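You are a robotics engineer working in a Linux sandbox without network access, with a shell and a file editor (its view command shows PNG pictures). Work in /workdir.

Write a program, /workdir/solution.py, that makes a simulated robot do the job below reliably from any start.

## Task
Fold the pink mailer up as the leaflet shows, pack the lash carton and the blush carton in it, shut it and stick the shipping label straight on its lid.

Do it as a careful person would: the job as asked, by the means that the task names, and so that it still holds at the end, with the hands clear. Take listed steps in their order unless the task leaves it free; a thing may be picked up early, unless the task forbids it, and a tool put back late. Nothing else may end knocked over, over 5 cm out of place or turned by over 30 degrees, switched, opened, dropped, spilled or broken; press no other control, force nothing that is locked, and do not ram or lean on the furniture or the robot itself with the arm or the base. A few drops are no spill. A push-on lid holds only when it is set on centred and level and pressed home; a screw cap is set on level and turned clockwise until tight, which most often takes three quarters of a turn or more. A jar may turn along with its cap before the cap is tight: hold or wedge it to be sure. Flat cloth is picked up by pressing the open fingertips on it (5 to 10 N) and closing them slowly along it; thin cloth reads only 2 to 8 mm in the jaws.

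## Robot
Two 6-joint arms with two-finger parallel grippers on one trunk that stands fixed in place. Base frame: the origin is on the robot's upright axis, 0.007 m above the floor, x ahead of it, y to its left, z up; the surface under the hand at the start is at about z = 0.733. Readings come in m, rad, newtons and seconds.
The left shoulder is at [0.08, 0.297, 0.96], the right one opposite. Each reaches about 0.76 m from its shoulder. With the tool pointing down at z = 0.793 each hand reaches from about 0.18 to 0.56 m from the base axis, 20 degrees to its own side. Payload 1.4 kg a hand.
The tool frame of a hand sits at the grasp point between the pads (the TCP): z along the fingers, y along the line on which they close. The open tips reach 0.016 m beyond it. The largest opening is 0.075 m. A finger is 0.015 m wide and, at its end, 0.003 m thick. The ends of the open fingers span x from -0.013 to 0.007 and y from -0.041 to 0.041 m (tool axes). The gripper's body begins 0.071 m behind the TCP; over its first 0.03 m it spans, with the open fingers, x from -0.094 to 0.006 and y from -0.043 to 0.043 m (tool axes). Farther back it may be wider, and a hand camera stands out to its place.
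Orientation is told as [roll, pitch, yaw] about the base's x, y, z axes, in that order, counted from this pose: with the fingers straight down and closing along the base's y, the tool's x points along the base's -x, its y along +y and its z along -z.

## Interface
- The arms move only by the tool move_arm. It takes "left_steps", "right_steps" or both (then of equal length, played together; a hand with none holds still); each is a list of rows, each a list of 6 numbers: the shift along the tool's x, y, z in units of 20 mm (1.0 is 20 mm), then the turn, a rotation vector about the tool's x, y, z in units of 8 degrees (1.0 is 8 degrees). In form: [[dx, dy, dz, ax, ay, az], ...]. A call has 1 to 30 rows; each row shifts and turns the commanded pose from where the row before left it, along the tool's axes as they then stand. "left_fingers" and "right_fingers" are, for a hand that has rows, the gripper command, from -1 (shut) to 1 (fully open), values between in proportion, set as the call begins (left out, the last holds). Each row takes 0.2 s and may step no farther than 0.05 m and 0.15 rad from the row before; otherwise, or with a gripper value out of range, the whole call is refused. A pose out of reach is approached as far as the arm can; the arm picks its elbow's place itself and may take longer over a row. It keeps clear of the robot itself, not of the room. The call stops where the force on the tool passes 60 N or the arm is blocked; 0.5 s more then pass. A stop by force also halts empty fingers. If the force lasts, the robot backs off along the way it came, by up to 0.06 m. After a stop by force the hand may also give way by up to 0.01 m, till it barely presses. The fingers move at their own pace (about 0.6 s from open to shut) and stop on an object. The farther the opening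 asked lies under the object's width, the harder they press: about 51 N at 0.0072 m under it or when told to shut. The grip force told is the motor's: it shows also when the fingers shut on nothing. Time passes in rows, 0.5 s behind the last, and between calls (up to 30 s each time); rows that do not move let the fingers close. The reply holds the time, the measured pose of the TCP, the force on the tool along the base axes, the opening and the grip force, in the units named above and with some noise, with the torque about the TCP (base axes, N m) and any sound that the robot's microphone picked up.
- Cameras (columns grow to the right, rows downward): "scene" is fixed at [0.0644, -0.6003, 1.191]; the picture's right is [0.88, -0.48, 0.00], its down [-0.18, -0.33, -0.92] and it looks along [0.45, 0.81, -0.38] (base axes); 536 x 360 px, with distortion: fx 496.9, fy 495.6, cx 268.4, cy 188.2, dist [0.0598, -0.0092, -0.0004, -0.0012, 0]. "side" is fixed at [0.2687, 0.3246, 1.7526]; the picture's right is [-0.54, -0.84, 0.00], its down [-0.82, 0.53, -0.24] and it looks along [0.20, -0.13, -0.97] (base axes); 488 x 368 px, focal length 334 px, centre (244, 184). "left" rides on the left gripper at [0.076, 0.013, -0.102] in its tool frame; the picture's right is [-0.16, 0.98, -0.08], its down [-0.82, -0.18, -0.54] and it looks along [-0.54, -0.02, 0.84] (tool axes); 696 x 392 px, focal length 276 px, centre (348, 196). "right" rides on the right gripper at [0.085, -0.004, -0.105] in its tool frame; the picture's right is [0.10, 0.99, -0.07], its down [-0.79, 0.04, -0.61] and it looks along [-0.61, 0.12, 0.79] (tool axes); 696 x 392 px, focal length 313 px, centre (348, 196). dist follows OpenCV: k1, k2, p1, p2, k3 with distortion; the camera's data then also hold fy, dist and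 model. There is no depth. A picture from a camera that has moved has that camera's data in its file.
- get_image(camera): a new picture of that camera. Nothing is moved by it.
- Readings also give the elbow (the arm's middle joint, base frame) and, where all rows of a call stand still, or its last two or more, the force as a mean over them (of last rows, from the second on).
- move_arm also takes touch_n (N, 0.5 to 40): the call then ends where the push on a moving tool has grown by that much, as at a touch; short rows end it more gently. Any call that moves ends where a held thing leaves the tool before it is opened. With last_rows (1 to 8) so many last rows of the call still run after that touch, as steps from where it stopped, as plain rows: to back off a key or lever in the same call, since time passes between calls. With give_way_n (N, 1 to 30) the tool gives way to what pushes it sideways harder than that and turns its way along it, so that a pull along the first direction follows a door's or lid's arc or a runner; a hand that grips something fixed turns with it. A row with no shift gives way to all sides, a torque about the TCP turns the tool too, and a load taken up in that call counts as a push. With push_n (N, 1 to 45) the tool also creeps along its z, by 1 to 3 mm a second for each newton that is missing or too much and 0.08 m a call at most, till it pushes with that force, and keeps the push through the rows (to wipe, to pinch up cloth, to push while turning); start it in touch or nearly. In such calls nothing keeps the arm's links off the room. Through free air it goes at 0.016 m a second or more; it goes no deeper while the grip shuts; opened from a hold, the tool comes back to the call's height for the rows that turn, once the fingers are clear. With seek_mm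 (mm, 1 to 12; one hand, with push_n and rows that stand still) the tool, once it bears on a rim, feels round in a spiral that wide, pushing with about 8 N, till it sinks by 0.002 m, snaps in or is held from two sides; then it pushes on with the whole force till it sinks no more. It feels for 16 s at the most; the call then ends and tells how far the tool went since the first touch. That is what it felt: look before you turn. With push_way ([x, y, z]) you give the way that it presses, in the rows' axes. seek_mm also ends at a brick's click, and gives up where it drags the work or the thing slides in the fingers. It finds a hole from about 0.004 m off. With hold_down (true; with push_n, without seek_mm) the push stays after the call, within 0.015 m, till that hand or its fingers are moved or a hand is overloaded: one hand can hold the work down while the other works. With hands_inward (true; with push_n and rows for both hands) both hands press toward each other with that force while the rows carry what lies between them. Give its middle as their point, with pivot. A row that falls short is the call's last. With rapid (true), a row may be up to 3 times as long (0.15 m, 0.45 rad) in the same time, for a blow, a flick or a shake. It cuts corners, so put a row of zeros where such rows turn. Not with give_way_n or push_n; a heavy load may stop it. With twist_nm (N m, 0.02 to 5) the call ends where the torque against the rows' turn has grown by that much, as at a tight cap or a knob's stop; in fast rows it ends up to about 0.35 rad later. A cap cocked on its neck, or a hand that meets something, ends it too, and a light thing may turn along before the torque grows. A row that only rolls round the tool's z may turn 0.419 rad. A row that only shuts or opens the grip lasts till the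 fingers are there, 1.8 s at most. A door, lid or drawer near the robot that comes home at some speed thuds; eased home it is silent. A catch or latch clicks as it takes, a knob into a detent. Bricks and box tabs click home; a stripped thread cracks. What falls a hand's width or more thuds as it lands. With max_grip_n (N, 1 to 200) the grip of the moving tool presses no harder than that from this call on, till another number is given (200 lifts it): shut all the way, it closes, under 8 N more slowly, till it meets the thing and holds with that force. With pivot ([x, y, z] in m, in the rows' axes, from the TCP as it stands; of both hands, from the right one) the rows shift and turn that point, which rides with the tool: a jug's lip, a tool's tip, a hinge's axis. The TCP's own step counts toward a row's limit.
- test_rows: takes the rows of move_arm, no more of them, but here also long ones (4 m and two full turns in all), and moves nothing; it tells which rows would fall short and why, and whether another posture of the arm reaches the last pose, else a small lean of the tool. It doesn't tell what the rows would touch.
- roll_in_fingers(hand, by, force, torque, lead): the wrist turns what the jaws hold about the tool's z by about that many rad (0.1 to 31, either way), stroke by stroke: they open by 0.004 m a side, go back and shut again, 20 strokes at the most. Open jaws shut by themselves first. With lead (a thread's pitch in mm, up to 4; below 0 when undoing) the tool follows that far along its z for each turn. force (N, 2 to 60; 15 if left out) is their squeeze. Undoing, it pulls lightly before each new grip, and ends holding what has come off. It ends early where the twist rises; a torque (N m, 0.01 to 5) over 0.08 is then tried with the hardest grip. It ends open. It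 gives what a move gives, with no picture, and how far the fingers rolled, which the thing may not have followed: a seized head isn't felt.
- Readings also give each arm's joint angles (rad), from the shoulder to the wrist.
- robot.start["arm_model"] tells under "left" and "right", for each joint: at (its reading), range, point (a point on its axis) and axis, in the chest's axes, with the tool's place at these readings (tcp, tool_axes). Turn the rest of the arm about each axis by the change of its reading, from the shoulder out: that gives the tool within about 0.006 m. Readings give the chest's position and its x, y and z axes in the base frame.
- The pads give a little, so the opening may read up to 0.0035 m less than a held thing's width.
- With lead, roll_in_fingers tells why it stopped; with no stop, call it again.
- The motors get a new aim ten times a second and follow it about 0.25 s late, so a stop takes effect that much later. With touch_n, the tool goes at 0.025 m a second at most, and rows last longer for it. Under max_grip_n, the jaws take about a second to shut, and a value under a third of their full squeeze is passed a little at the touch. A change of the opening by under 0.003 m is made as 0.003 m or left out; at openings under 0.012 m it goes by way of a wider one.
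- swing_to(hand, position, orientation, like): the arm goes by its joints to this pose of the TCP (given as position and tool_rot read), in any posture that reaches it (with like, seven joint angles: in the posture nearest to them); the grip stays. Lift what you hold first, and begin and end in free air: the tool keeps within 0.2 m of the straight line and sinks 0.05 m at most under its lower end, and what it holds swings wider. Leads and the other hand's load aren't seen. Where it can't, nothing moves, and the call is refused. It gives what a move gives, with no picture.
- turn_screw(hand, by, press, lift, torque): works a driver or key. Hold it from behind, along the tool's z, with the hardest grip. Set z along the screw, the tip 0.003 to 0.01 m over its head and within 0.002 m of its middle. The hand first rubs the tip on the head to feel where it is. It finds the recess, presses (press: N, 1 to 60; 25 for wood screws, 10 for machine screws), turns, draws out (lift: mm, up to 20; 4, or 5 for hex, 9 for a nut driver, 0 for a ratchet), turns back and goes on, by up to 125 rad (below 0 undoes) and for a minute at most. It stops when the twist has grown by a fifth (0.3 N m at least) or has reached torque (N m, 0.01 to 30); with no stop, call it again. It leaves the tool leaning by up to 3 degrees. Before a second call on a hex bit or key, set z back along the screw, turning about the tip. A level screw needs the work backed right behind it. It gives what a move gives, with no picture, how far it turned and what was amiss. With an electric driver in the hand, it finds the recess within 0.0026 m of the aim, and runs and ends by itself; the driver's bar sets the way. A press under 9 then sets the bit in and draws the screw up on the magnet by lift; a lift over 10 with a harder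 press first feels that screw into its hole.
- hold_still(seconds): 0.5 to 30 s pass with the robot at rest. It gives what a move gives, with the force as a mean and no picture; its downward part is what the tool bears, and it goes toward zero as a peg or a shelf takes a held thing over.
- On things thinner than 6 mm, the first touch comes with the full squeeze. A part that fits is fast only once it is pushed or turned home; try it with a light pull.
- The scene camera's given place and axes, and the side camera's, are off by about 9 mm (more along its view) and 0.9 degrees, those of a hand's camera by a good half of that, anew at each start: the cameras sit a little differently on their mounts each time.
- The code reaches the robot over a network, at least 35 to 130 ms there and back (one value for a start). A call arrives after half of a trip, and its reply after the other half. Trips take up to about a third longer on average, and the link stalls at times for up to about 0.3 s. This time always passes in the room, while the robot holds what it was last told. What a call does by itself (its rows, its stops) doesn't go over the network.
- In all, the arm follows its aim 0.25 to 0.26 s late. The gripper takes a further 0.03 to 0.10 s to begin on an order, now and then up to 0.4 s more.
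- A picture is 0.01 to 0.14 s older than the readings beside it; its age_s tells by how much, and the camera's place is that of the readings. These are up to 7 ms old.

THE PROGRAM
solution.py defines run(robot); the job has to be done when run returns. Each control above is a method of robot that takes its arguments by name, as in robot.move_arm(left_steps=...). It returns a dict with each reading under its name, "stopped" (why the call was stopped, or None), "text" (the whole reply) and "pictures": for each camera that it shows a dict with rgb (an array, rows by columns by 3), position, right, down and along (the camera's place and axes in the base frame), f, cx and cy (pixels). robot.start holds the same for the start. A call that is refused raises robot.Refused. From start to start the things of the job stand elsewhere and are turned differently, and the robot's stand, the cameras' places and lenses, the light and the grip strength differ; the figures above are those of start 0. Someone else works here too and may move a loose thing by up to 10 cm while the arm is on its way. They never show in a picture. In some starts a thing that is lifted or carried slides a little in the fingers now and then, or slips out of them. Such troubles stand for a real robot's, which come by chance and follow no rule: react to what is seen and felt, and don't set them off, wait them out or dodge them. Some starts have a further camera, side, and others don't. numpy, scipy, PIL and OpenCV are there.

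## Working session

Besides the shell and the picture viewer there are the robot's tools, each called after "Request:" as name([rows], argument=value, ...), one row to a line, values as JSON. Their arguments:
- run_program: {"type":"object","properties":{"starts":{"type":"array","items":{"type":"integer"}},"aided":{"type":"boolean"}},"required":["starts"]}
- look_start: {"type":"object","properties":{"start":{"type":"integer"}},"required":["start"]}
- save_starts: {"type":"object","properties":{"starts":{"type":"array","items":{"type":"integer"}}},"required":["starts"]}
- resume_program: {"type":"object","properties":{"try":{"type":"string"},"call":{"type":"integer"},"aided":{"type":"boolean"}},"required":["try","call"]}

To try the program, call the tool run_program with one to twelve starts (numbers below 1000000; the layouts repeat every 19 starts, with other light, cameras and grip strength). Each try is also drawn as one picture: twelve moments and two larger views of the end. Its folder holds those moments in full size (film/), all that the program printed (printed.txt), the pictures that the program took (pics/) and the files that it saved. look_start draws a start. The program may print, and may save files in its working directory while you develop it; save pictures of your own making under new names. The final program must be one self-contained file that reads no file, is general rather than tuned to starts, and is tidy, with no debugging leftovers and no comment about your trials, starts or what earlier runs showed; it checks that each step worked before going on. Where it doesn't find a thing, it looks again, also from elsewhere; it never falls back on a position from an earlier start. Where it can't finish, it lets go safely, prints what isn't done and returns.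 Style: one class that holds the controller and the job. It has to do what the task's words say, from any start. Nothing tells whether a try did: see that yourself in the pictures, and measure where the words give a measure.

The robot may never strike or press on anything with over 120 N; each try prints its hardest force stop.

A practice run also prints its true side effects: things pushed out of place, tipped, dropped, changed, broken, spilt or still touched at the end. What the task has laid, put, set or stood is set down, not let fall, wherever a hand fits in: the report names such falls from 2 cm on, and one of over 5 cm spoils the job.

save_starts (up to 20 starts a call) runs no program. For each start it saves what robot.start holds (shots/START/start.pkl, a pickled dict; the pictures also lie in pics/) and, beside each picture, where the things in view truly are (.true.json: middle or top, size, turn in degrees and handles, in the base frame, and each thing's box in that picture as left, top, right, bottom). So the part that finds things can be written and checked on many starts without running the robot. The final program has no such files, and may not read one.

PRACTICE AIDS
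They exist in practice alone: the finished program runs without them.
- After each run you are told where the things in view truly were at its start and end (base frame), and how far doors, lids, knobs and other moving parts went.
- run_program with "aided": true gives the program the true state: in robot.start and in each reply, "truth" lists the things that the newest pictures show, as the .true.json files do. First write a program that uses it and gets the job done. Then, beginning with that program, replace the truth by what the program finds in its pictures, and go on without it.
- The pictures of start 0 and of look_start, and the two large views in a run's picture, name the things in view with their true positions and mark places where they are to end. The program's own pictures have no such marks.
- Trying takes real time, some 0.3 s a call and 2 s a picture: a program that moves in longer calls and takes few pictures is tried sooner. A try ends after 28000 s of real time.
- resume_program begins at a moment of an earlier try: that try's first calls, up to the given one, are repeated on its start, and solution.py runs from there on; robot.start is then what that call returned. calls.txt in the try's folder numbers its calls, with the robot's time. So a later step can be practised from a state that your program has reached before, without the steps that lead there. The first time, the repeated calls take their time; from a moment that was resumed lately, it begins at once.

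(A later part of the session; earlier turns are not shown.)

```bash
cd /workdir && ls && wc -l src/*.py dev/*.py
```

```text
__pycache__
build.sh
des.py
dev
dry.py
feas.py
geo.py
kin_t.py
last.sh
lib.py
m.sh
mont.py
opt.py
pics
rep.py
runs
shots
solution.py
src
st
start0
t1.py
t10.py
t11.py
t12.py
t13.py
t14.py
t15.py
t16.py
t17.py
t18.py
t2.py
t3.py
t4.py
t5.py
t6.py
t7.py
t8.py
t9.py
tab.py
v
  289 src/a_head.py
  131 src/b_core.py
  147 src/c_calib.py
  211 src/e_fold.py
   58 dev/base0.py
    6 dev/chain.py
   84 dev/devlib.py
   15 dev/e1.py
   25 dev/e10.py
   30 dev/e11.py
   19 dev/e12.py
    6 dev/e13.py
   12 dev/e14.py
   20 dev/e2.py
   37 dev/e3.py
   29 dev/e4.py
   27 dev/e5.py
   17 dev/e6.py
   23 dev/e7.py
   27 dev/e8.py
   19 dev/e9.py
  201 dev/e_fold_old.py
   29 dev/kin.py
    1 dev/none.py
   57 dev/vis0.py
 1520 total
```

```bash
cd /workdir && cat src/a_head.py src/b_core.py
```

```text
"""Folds a roll-end mailer with two arms, packs two cartons in it, shuts it and labels it.

Lengths are in mm, forces in N and angles in rad unless a name or comment says degrees.
A pose is a 4x4 matrix. The mailer's frame lies on the table under the middle of its floor,
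with x toward a side wall, y toward the lid and z up.
"""
import cv2
import numpy as np
from scipy import ndimage
from scipy.optimize import least_squares
from scipy.spatial.transform import Rotation

DEG = np.pi / 180
SIDE = {"left": 1, "right": -1}
OTHER = {"left": "right", "right": "left"}

# The arm: each joint's axis, the link behind it, its range, its motor's stiffness in N mm / rad,
# and how far it gives, unseen by the motor, for each rad that the motor gives.
AXES = (2, 1, 1, 1, 0, 2)
LINKS = np.array([[20, 0, 0], [0, 0, 264], [245, 0, 60], [0, 0, -74], [0, 0, 0], [-44, 0, -166.3]])
LOW = np.array([-2.58, -1.536, -1.536, -3.107, -1.536, -2.059])
HIGH = np.array([2.58, 2.059, 1.483, -0.035, 1.536, 2.059])
STIFFNESS = np.array([80, 80, 80, 28, 11, 10.5]) * 1e3
GIVE = np.array([0.24, 0.11, 0.04, 0.12, 0.08, 0.1])
DOWN = np.diag([-1.0, 1.0, -1.0])
TIP = np.array([0.0, 0.0, 16.0])
BASE = np.eye(4)

# The arm's shape as rows of balls: the frame that carries a row, its first and last ball (x, y, z, radius), its count.
SHAPE = [(frame, np.linspace(first, last, count)) for frame, first, last, count in (
    (6, (0, 0, 10, 6), (-8, 0, -50, 16), 5), (6, (-12, 0, -4, 6), (-79, 0, -55, 10), 5),
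    (6, (-85, -35, -67, 11), (-85, 35, -67, 11), 4), (6, (-5, -35, -67, 11), (-5, 35, -67, 11), 4),
    (6, (-45, -33, -67, 13), (-45, 33, -67, 13), 3), (6, (-44, 0, -100, 30), (-44, 0, -166, 33), 4),
    (6, (92, 0, -115, 20), (92, 0, -115, 20), 1), (6, (65, 0, -112, 8), (0, 0, -108, 8), 4),
    (3, (20, 0, -74, 34), (64, 0, -74, 36), 3), (3, (0, -20, 0, 33), (0, 20, 0, 33), 2),
    (2, (0, 0, 40, 45), (205, 0, 60, 35), 6))]

# Poses of the left hand for calibrating on the blank: x, y, height over the table, roll, pitch, yaw.
SURVEY = ((280, 170, 200, 0, 6, -20), (330, 200, 130, -30, 0, -10), (400, 230, 140, 0, -20, -80),
          (470, 230, 130, 15, 15, -105), (370, 230, 160, -5, 5, -65), (400, 150, 140, -20, -25, 10),
          (300, 160, 130, -10, 18, 25))

# The mailer's die cut.
CARD = 2.7
HALF_OUTLINE = np.array([
    (12, -119.5), (95, -119.5), (95, -117.5), (123, -115.5), (147, -101.5), (147, -62.5), (144, -58),
    (161.3, -58), (161.3, -53.6), (168, -53.6), (229, -51.3), (229, -40), (231.5, -38), (231.5, -20),
    (229, -18), (229, 18), (231.5, 20), (231.5, 38), (229, 40), (229, 51.3), (168, 53.6), (161.3, 53.6),
    (161.3, 58), (144, 58), (147, 62.5), (147, 101.5), (123, 115.5), (95, 117.5), (91, 119.4), (87.2, 122),
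    (98, 124.5), (110, 131.5), (121, 142.5), (131, 155), (140.3, 170), (140.3, 205), (87.2, 222.5),
    (87.2, 229.2), (82, 229.2), (82, 266), (80.5, 273.7), (76.1, 280.1), (69.7, 284.5), (62, 286)])
OUTLINE = np.r_[HALF_OUTLINE, HALF_OUTLINE[::-1] * [-1, 1], [(-9, -113), (-4, -109), (4, -109), (9, -113)]]

# Its panels: the one it hangs on, the way from there, how far out its crease lies, and its corners on the blank.
PANELS = {
    "floor": (None, (0, 0), 0, [(-98.2, -56.5), (98.2, -56.5), (98.2, 56.5), (-98.2, 56.5)]),
    "front": ("floor", (0, -1), 56.5, [(95, -56.5), (-95, -56.5), (-95, -119.4), (95, -119.4)]),
    "back": ("floor", (0, 1), 56.5, [(-95, 56.5), (95, 56.5), (95, 119.4), (-95, 119.4)]),
    "lid": ("back", (0, 1), 119.4, [(-87.2, 119.4), (87.2, 119.4), (87.2, 229.2), (-87.2, 229.2)]),
    "tuck": ("lid", (0, 1), 229.2, [(-82, 229.2), (82, 229.2), (82, 270), (76, 281), (66, 286),
                                    (-66, 286), (-76, 281), (-82, 270)]),
    **{f"{side} {name}": (parent.format(side), (-sign, 0), crease, [(-sign * x, y) for x, y in corners])
       for side, sign in SIDE.items() for name, parent, crease, corners in (
           ("front ear", "front", 95, [(95, -59.5), (95, -117.5), (123, -115.5), (147, -101.5), (147, -62.5)]),
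           ("back ear", "back", 95, [(95, 59.5), (95, 117.5), (123, 115.5), (147, 101.5), (147, 62.5)]),
           ("outer", "floor", 98.2, [(98.2, -58), (98.2, 58), (161.3, 58), (161.3, -58)]),
           ("top", "{} outer", 161.3, [(161.3, -53.6), (161.3, 53.6), (168, 53.6), (168, -53.6)]),
           ("inner", "{} top", 168, [(168, -53.6), (168, 53.6), (229, 51.3), (229, -51.3)]),
           ("wing", "lid", 87.2, [(87.2, 222.5), (87.2, 122), (98, 124.5), (110, 131.5), (121, 142.5),
                                  (131, 155), (140.3, 170), (140.3, 205)]))}}


def turn(axis, angle):
    """Rotation matrix about the x, y or z axis (0, 1, 2)."""
    c, s = np.cos(angle), np.sin(angle)
    i, j = (axis + 1) % 3, (axis + 2) % 3
    rot = np.eye(3)
    rot[i, i], rot[i, j], rot[j, i], rot[j, j] = c, -s, s, c
    return rot


def from_rotvec(vec):
    return cv2.Rodrigues(np.array(vec, float))[0]


def to_rotvec(rot):
    return Rotation.from_matrix(rot).as_rotvec()


def pose(place=(0, 0, 0), rot=None):
    out = np.eye(4)
    out[:3, 3] = place
    if rot is not None:
        out[:3, :3] = rot
    return out


def nudge(six):
    """The small pose given by a shift and a rotation vector."""
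    return pose(six[:3], from_rotvec(six[3:]))


def level_pose(x, y, z, yaw):
    return pose((x, y, z), turn(2, yaw))


def yaw_of(frame):
    return np.arctan2(frame[1, 0], frame[0, 0])


def invert(frame):
    return pose(-frame[:3, :3].T @ frame[:3, 3], frame[:3, :3].T)


def carry(frame, points):
    return np.asarray(points, float) @ frame[:3, :3].T + frame[:3, 3]


def between(a, b, share):
    spin = to_rotvec(a[:3, :3].T @ b[:3, :3])
    return pose(a[:3, 3] + share * (b[:3, 3] - a[:3, 3]), a[:3, :3] @ from_rotvec(share * spin))


def unit(vec):
    vec = np.asarray(vec, float)
    return vec / (np.linalg.norm(vec, axis=-1, keepdims=True) + 1e-12)


def wrap(angle, period=2 * np.pi):
    return (angle + period / 2) % period - period / 2


def hand_rot(roll, pitch, yaw):
    """A hand's orientation from angles in degrees, counted from fingers down and closing along y."""
    return turn(2, yaw * DEG) @ turn(1, pitch * DEG) @ turn(0, roll * DEG) @ DOWN


def slant(lean, heading):
    """The direction that leans from straight down toward a heading, both in degrees."""
    return turn(2, heading * DEG) @ [np.sin(lean * DEG), 0, -np.cos(lean * DEG)]


def aimed(along, camera):
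    """A hand's orientation from the way its fingers point and the side on which its camera stands."""
    along = unit(along)
    closing = unit(np.cross(along, camera))
    return np.array([np.cross(closing, along), closing, along]).T


def spot(frame, place, rot, push=(0, 0, 0)):
    """A point of a path, given in a frame: the fingertips' pose and the force with which they push."""
    return frame @ pose(place, rot), frame[:3, :3] @ np.asarray(push, float)


def folded(angles):
    """For each panel, the pose that takes it from the flat blank to where the creases' angles (degrees) put it."""
    frames = {"floor": BASE}
    for name, (parent, way, crease, _) in PANELS.items():
        if parent:
            rot = from_rotvec(np.array([way[1], -way[0], 0]) * angles.get(name, 0) * DEG)
            hinge = np.array([way[0] * crease, way[1] * crease, CARD / 2])
            frames[name] = frames[parent] @ pose(hinge - rot @ hinge, rot)
    return frames


def arm_frames(hand, joints):
    """The frames at the six joints, each turned by its joint, and then the tool's."""
    place, rot, frames = np.array([60.0, 300 * SIDE[hand], 960]), np.eye(3), []
    for axis, angle, link in zip(AXES, joints, LINKS):
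        rot = rot @ turn(axis, angle)
        frames.append(pose(place, rot))
        place = place + rot @ link
    return frames + [pose(place, rot @ DOWN)]


def arm_joints(hand, tool):
    """The joint angles for a tool pose, and how far they are from their limits (below 0: out of reach)."""
    rot = tool[:3, :3] @ DOWN
    wrist = tool[:3, 3] - rot @ LINKS[5] - [60, 300 * SIDE[hand], 960]
    yaw = np.arctan2(wrist[1], wrist[0])
    rest = turn(2, -yaw) @ rot
    pitch = np.arctan2(rest[0, 2], rest[2, 2])
    out, up = np.hypot(wrist[0], wrist[1]) - 20 + 74 * np.sin(pitch), wrist[2] + 74 * np.cos(pitch)
    span, upper, fore = np.hypot(out, up), 264, np.hypot(245, 60)
    shoulder = np.arctan2(out, up) - np.arccos(np.clip((upper**2 + span**2 - fore**2) / (2 * upper * span), -1, 1))
    elbow = np.arccos(np.clip((span**2 - upper**2 - fore**2) / (2 * upper * fore), -1, 1)) - np.arctan2(245, 60)
    joints = np.array([yaw, shoulder, elbow, pitch - shoulder - elbow,
                       -np.arcsin(np.clip(rest[1, 2], -1, 1)), np.arctan2(rest[1, 0], rest[1, 1])])
    return joints, min((joints - LOW).min(), (HIGH - joints).min(), (upper + fore - span) / 100)


def arm_balls(frames):
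    """Balls (x, y, z, radius) that fill the hand and the forearm."""
    return np.concatenate([np.c_[carry(frames[index], row[:, :3]), row[:, 3]] for index, row in SHAPE])


def ball_gap(some, others):
    return (np.linalg.norm(some[:, None, :3] - others[:, :3], axis=2) - some[:, None, 3] - others[:, 3]).min()


def block_gap(balls, frame, half):
    """How far the nearest of the balls is from a block, given by its middle's frame and half its size."""
    beyond = np.abs(carry(invert(frame), balls[:, :3])) - half
    return (np.linalg.norm(np.maximum(beyond, 0), axis=1) + np.minimum(beyond.max(1), 0) - balls[:, 3]).min()


def body_gap(frames):
    """How far the hand is from where the robot's own guard stops it in front of the shoulders."""
    guard = np.c_[carry(frames[6], [(-32, 0, -67), (82, 0, -120), (-44, 0, -185)]), [93, 45, 45]]
    upper_arm = np.c_[np.linspace(frames[0][:3, 3] - [0, 0, 60], frames[2][:3, 3], 8), np.full(8, 30)]
    return min(block_gap(guard, pose((0, 0, 829)), (138, 440, 21)), ball_gap(guard[:2], upper_arm))


def joint_torques(frames, point, force):
    """The torque about each joint of a force that acts at a point of the hand."""
    places = np.array([f[:3, 3] for f in frames[:6]])
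    axes = np.array([f[:3, axis] for f, axis in zip(frames, AXES)])
    return np.cross(axes, point - places) @ force


def true_tool(hand, joints, errors):
    """The tool's pose, given the joints' zero errors (6), the give of elbow and wrist (3) and a shift (3)."""
    frames = arm_frames(hand, joints)
    sag = joint_torques(frames, carry(frames[6], (-44, 0, -105)), np.array([0, 0, -0.011]))
    tool = arm_frames(hand, joints + errors[:6] + np.r_[0, 0, errors[6:9] * (sag[2:5] - [2.5, 0, 0]), 0])[6]
    tool[:3, 3] += errors[9:12]
    return tool


def camera_pose(picture):
    u, _, v = np.linalg.svd(np.array([picture["right"], picture["down"], picture["along"]]).T)
    return pose(1000 * np.asarray(picture["position"]), u @ v)


def project(view, points, eye=None):
    """Pixels (column, row) and depths of points in a view."""
    local = carry(invert(view["eye"] if eye is None else eye), points)
    depth = np.maximum(local[..., 2], 1)
    u, v = local[..., 0] / depth, local[..., 1] / depth
    if view.get("dist") is not None:
        k1, k2, p1, p2, k3 = view["dist"]
        r = np.minimum(u * u + v * v, 1)
        gain = 1 + r * (k1 + r * (k2 + r * k3))
        u, v = u * gain + 2 * p1 * u * v + p2 * (r + 2 * u * u), v * gain + p1 * (r + 2 * v * v) + 2 * p2 * u * v
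    pixels = np.stack([view["f"] * u + view["cx"] - 0.5, view.get("fy", view["f"]) * v + view["cy"] - 0.5], -1)
    return pixels, local[..., 2]


def in_view(view, pixels, depth, border=3):
    rows, cols = view["rgb"].shape[:2]
    return (depth > 15) & (pixels >= border).all(-1) & (pixels < [cols - 1 - border, rows - 1 - border]).all(-1)


def sample(image, pixels):
    """Interpolated values of an image at a 2-d array of pixels."""
    pixels = np.clip(pixels, -1e4, 1e4).astype(np.float32)
    return cv2.remap(image, pixels[..., 0], pixels[..., 1], cv2.INTER_LINEAR, borderMode=cv2.BORDER_REPLICATE)


def along_edges(corners, step, shortest=8):
    """Points spread along a closed polygon's longer edges, and the edges' directions there."""
    points, ways = [], []
    for a, b in zip(corners, np.roll(corners, -1, 0)):
        length = np.linalg.norm(b - a)
        if length >= shortest:
            count = max(1, int(length / step))
            points += [a + (b - a) * (i + 0.5) / count for i in range(count)]
            ways += [(b - a) / length] * count
    return np.array(points), np.array(ways)


def log_pink(rgb):
    """How pink each pixel is; neither brightness nor a colour cast changes the differences."""
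    return np.log(cv2.GaussianBlur(rgb.astype(np.float32), (0, 0), 0.7) + 12) @ np.float32([1, -2, 1])


def strongest_step(image, usable, pixels, normals, reach):
    """Where the image falls most steeply along each normal: offsets in pixels and heights of the steps."""
    offsets = np.arange(-reach - 3, reach + 3.01, 0.5)
    lines = pixels[:, None] + offsets[None, :, None] * normals[:, None]
    values, good = sample(image, lines), sample(usable.astype(np.float32), lines) > 0.5
    fall = 0.65 * (values[:, 4:-8] - values[:, 8:-4] + values[:, 5:-7] - values[:, 7:-5])
    index = np.arange(len(fall))
    best = (fall * (good[:, 12:] & good[:, :-12])).argmax(1).clip(1, fall.shape[1] - 2)
    before, peak, after = (fall[index, best + i] for i in (-1, 0, 1))
    fine = ((before - after) / (before + after - 2 * peak - 1e-9) / 4).clip(-0.5, 0.5)
    return offsets[6:-6][best] + fine, peak * (good[index, best] & good[index, best + 12])


class MailerJob:
    """The controller of both arms and the job that they do."""

    def __init__(self, robot):
        self.robot = robot
        self.reading = robot.start
        self.aim = {hand: self.read_tool(hand) for hand in SIDE}
        self.errors = {hand: np.zeros(12) for hand in SIDE}
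        self.trim = {hand: np.zeros(6) for hand in SIDE}
        self.goal = {hand: (self.aim[hand] @ pose(TIP), np.zeros(3)) for hand in SIDE}
        pictures = robot.start["pictures"]
        self.mount = {hand: invert(self.aim[hand]) @ camera_pose(pictures[hand]) for hand in SIDE}
        self.fixed_eye = {name: camera_pose(pictures[name]) for name in pictures if name not in SIDE}
        self.table = 740.0
        self.box = None
        self.heard = []

    # ---------------------------------------------------------------- readings

    def read_tool(self, hand):
        rot = Rotation.from_euler("xyz", self.reading[hand + "_tool_rot"]).as_matrix() @ DOWN
        return pose(1000 * np.asarray(self.reading[hand + "_position"]), rot)

    def read_joints(self, hand):
        return arm_joints(hand, self.read_tool(hand))[0]

    def tool(self, hand):
        joints = self.read_joints(hand)
        if self.goal[hand][1].any():
            joints -= GIVE * (arm_joints(hand, self.aim[hand])[0] - self.trim[hand] - joints)
        return true_tool(hand, joints, self.errors[hand])

    def tip(self, hand):
        """The pose of the point midway between the fingertips."""
        return self.tool(hand) @ pose(TIP)

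    def opening(self, hand):
        return 1000 * self.reading[hand + "_gripper_width"]

    def force(self, hand):
        return np.asarray(self.reading[hand + "_wrist_force"], float)

    def look(self, camera):
        view = dict(self.robot.get_image(camera=camera)["pictures"][camera], name=camera)
        if camera in SIDE:
            view.update(joints=self.read_joints(camera), eye=self.tool(camera) @ self.mount[camera])
        else:
            view.update(eye=self.fixed_eye[camera])
        return view

    # ---------------------------------------------------------------- motion

    def motor_joints(self, hand, tip):
        """The joint readings at which the fingertips truly have this pose."""
        wanted = tip @ pose(-TIP)
        target = arm_joints(hand, wanted)[0]
        joints = target
        for _ in range(2):
            joints = joints + target - arm_joints(hand, true_tool(hand, joints, self.errors[hand]))[0]
        return joints

    def command(self, hand, tip, push):
        """The tool pose to ask for, so that the soft arm has its fingertips at tip while they push with push."""
        joints = self.motor_joints(hand, tip)
        joints += self.trim[hand] + joint_torques(arm_frames(hand, joints), tip[:3, 3], push) * (1 + GIVE) / STIFFNESS
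        if arm_joints(hand, tip @ pose(-TIP))[1] < -0.05:
            raise RuntimeError(f"the {hand} hand can't reach {tip[:3, 3].round()}")
        return arm_frames(hand, np.clip(joints, LOW + 0.04, HIGH - 0.04))[6]

    def move(self, fingers=None, speed=150, squeeze=None, **paths):
        """Takes the hands together through lists of (fingertip pose, push), at most at speed in mm/s.

        A hand that has no list and holds the mailer down pushes back against the other.
        """
        for hand in set(SIDE) - set(paths):
            tip, hold = self.goal[hand]
            if hold[2] < -12:
                paths[hand] = [(tip, np.r_[-0.8 * push[:2], hold[2]]) for _, push in paths[OTHER[hand]]]
        stops = {hand: [] for hand in paths}
        for index in range(max(map(len, paths.values()))):
            goals = {hand: path[min(index, len(path) - 1)] for hand, path in paths.items()}
            count = 1
            for hand, (tip, push) in goals.items():
                step = invert(self.goal[hand][0]) @ tip
                count = max(count, np.linalg.norm(step[:3, 3]) / (0.2 * speed),
                            np.linalg.norm(to_rotvec(step[:3, :3])) / 0.125,
                            np.linalg.norm(push - self.goal[hand][1]) / 6)
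            count = int(np.ceil(count))
            for hand, (tip, push) in goals.items():
                start, load = self.goal[hand]
                stops[hand] += [self.command(hand, between(start, tip, i / count), load + (push - load) * i / count)
                                for i in range(1, count + 1)]
                self.goal[hand] = (tip, np.asarray(push, float))
        options = {hand + "_fingers": width / 37.5 - 1 for hand, width in (fingers or {}).items()}
        self.send(stops, options if squeeze is None else dict(options, max_grip_n=squeeze))

    def send(self, stops, options):
        """Turns commanded tool poses into rows and plays them."""
        rows = {hand: [] for hand in stops}
        for aims in zip(*stops.values()):
            steps = [invert(self.aim[hand]) @ aim for hand, aim in zip(stops, aims)]
            count = int(max(max(np.linalg.norm(s[:3, 3]) / 48, np.linalg.norm(to_rotvec(s[:3, :3])) / 0.147)
                            for s in steps)) + 1
            for hand, aim, step in zip(stops, aims, steps):
                spin = to_rotvec(step[:3, :3]) / count
                rows[hand] += [np.r_[from_rotvec(-i * spin) @ step[:3, 3] / count / 20, spin / (8 * DEG)].tolist()
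                               for i in range(count)]
                self.aim[hand] = aim
        for first in range(0, len(rows[hand]), 30):
            self.note(self.robot.move_arm(**{h + "_steps": r[first:first + 30] for h, r in rows.items()}, **options))
            if self.reading["stopped"] or "out of reach" in self.reading["text"]:
                for hand in stops:
                    self.aim[hand], self.goal[hand] = self.read_tool(hand), (self.tip(hand), np.zeros(3))
                    self.trim[hand] = np.zeros(6)
                raise RuntimeError(f"a move fell short ({self.reading['stopped'] or 'out of reach'})")

    def note(self, reply):
        self.reading = reply
        self.heard += [line for line in reply["text"].splitlines() if "click" in line or "thud" in line]

    def settle(self, *hands, within=1.0):
        """In free air, corrects the commands for what friction and weight keep the hands from their goals."""
        for _ in range(3):
            off = [h for h in hands if np.linalg.norm(self.tip(h)[:3, 3] - self.goal[h][0][:3, 3]) > within]
            if not off:
                break
            for hand in off:
                miss = self.motor_joints(hand, self.goal[hand][0]) - self.read_joints(hand)
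                self.trim[hand] = np.clip(self.trim[hand] + 0.8 * miss, -0.04, 0.04)
            self.move(**{hand: [self.goal[hand]] for hand in off})
```

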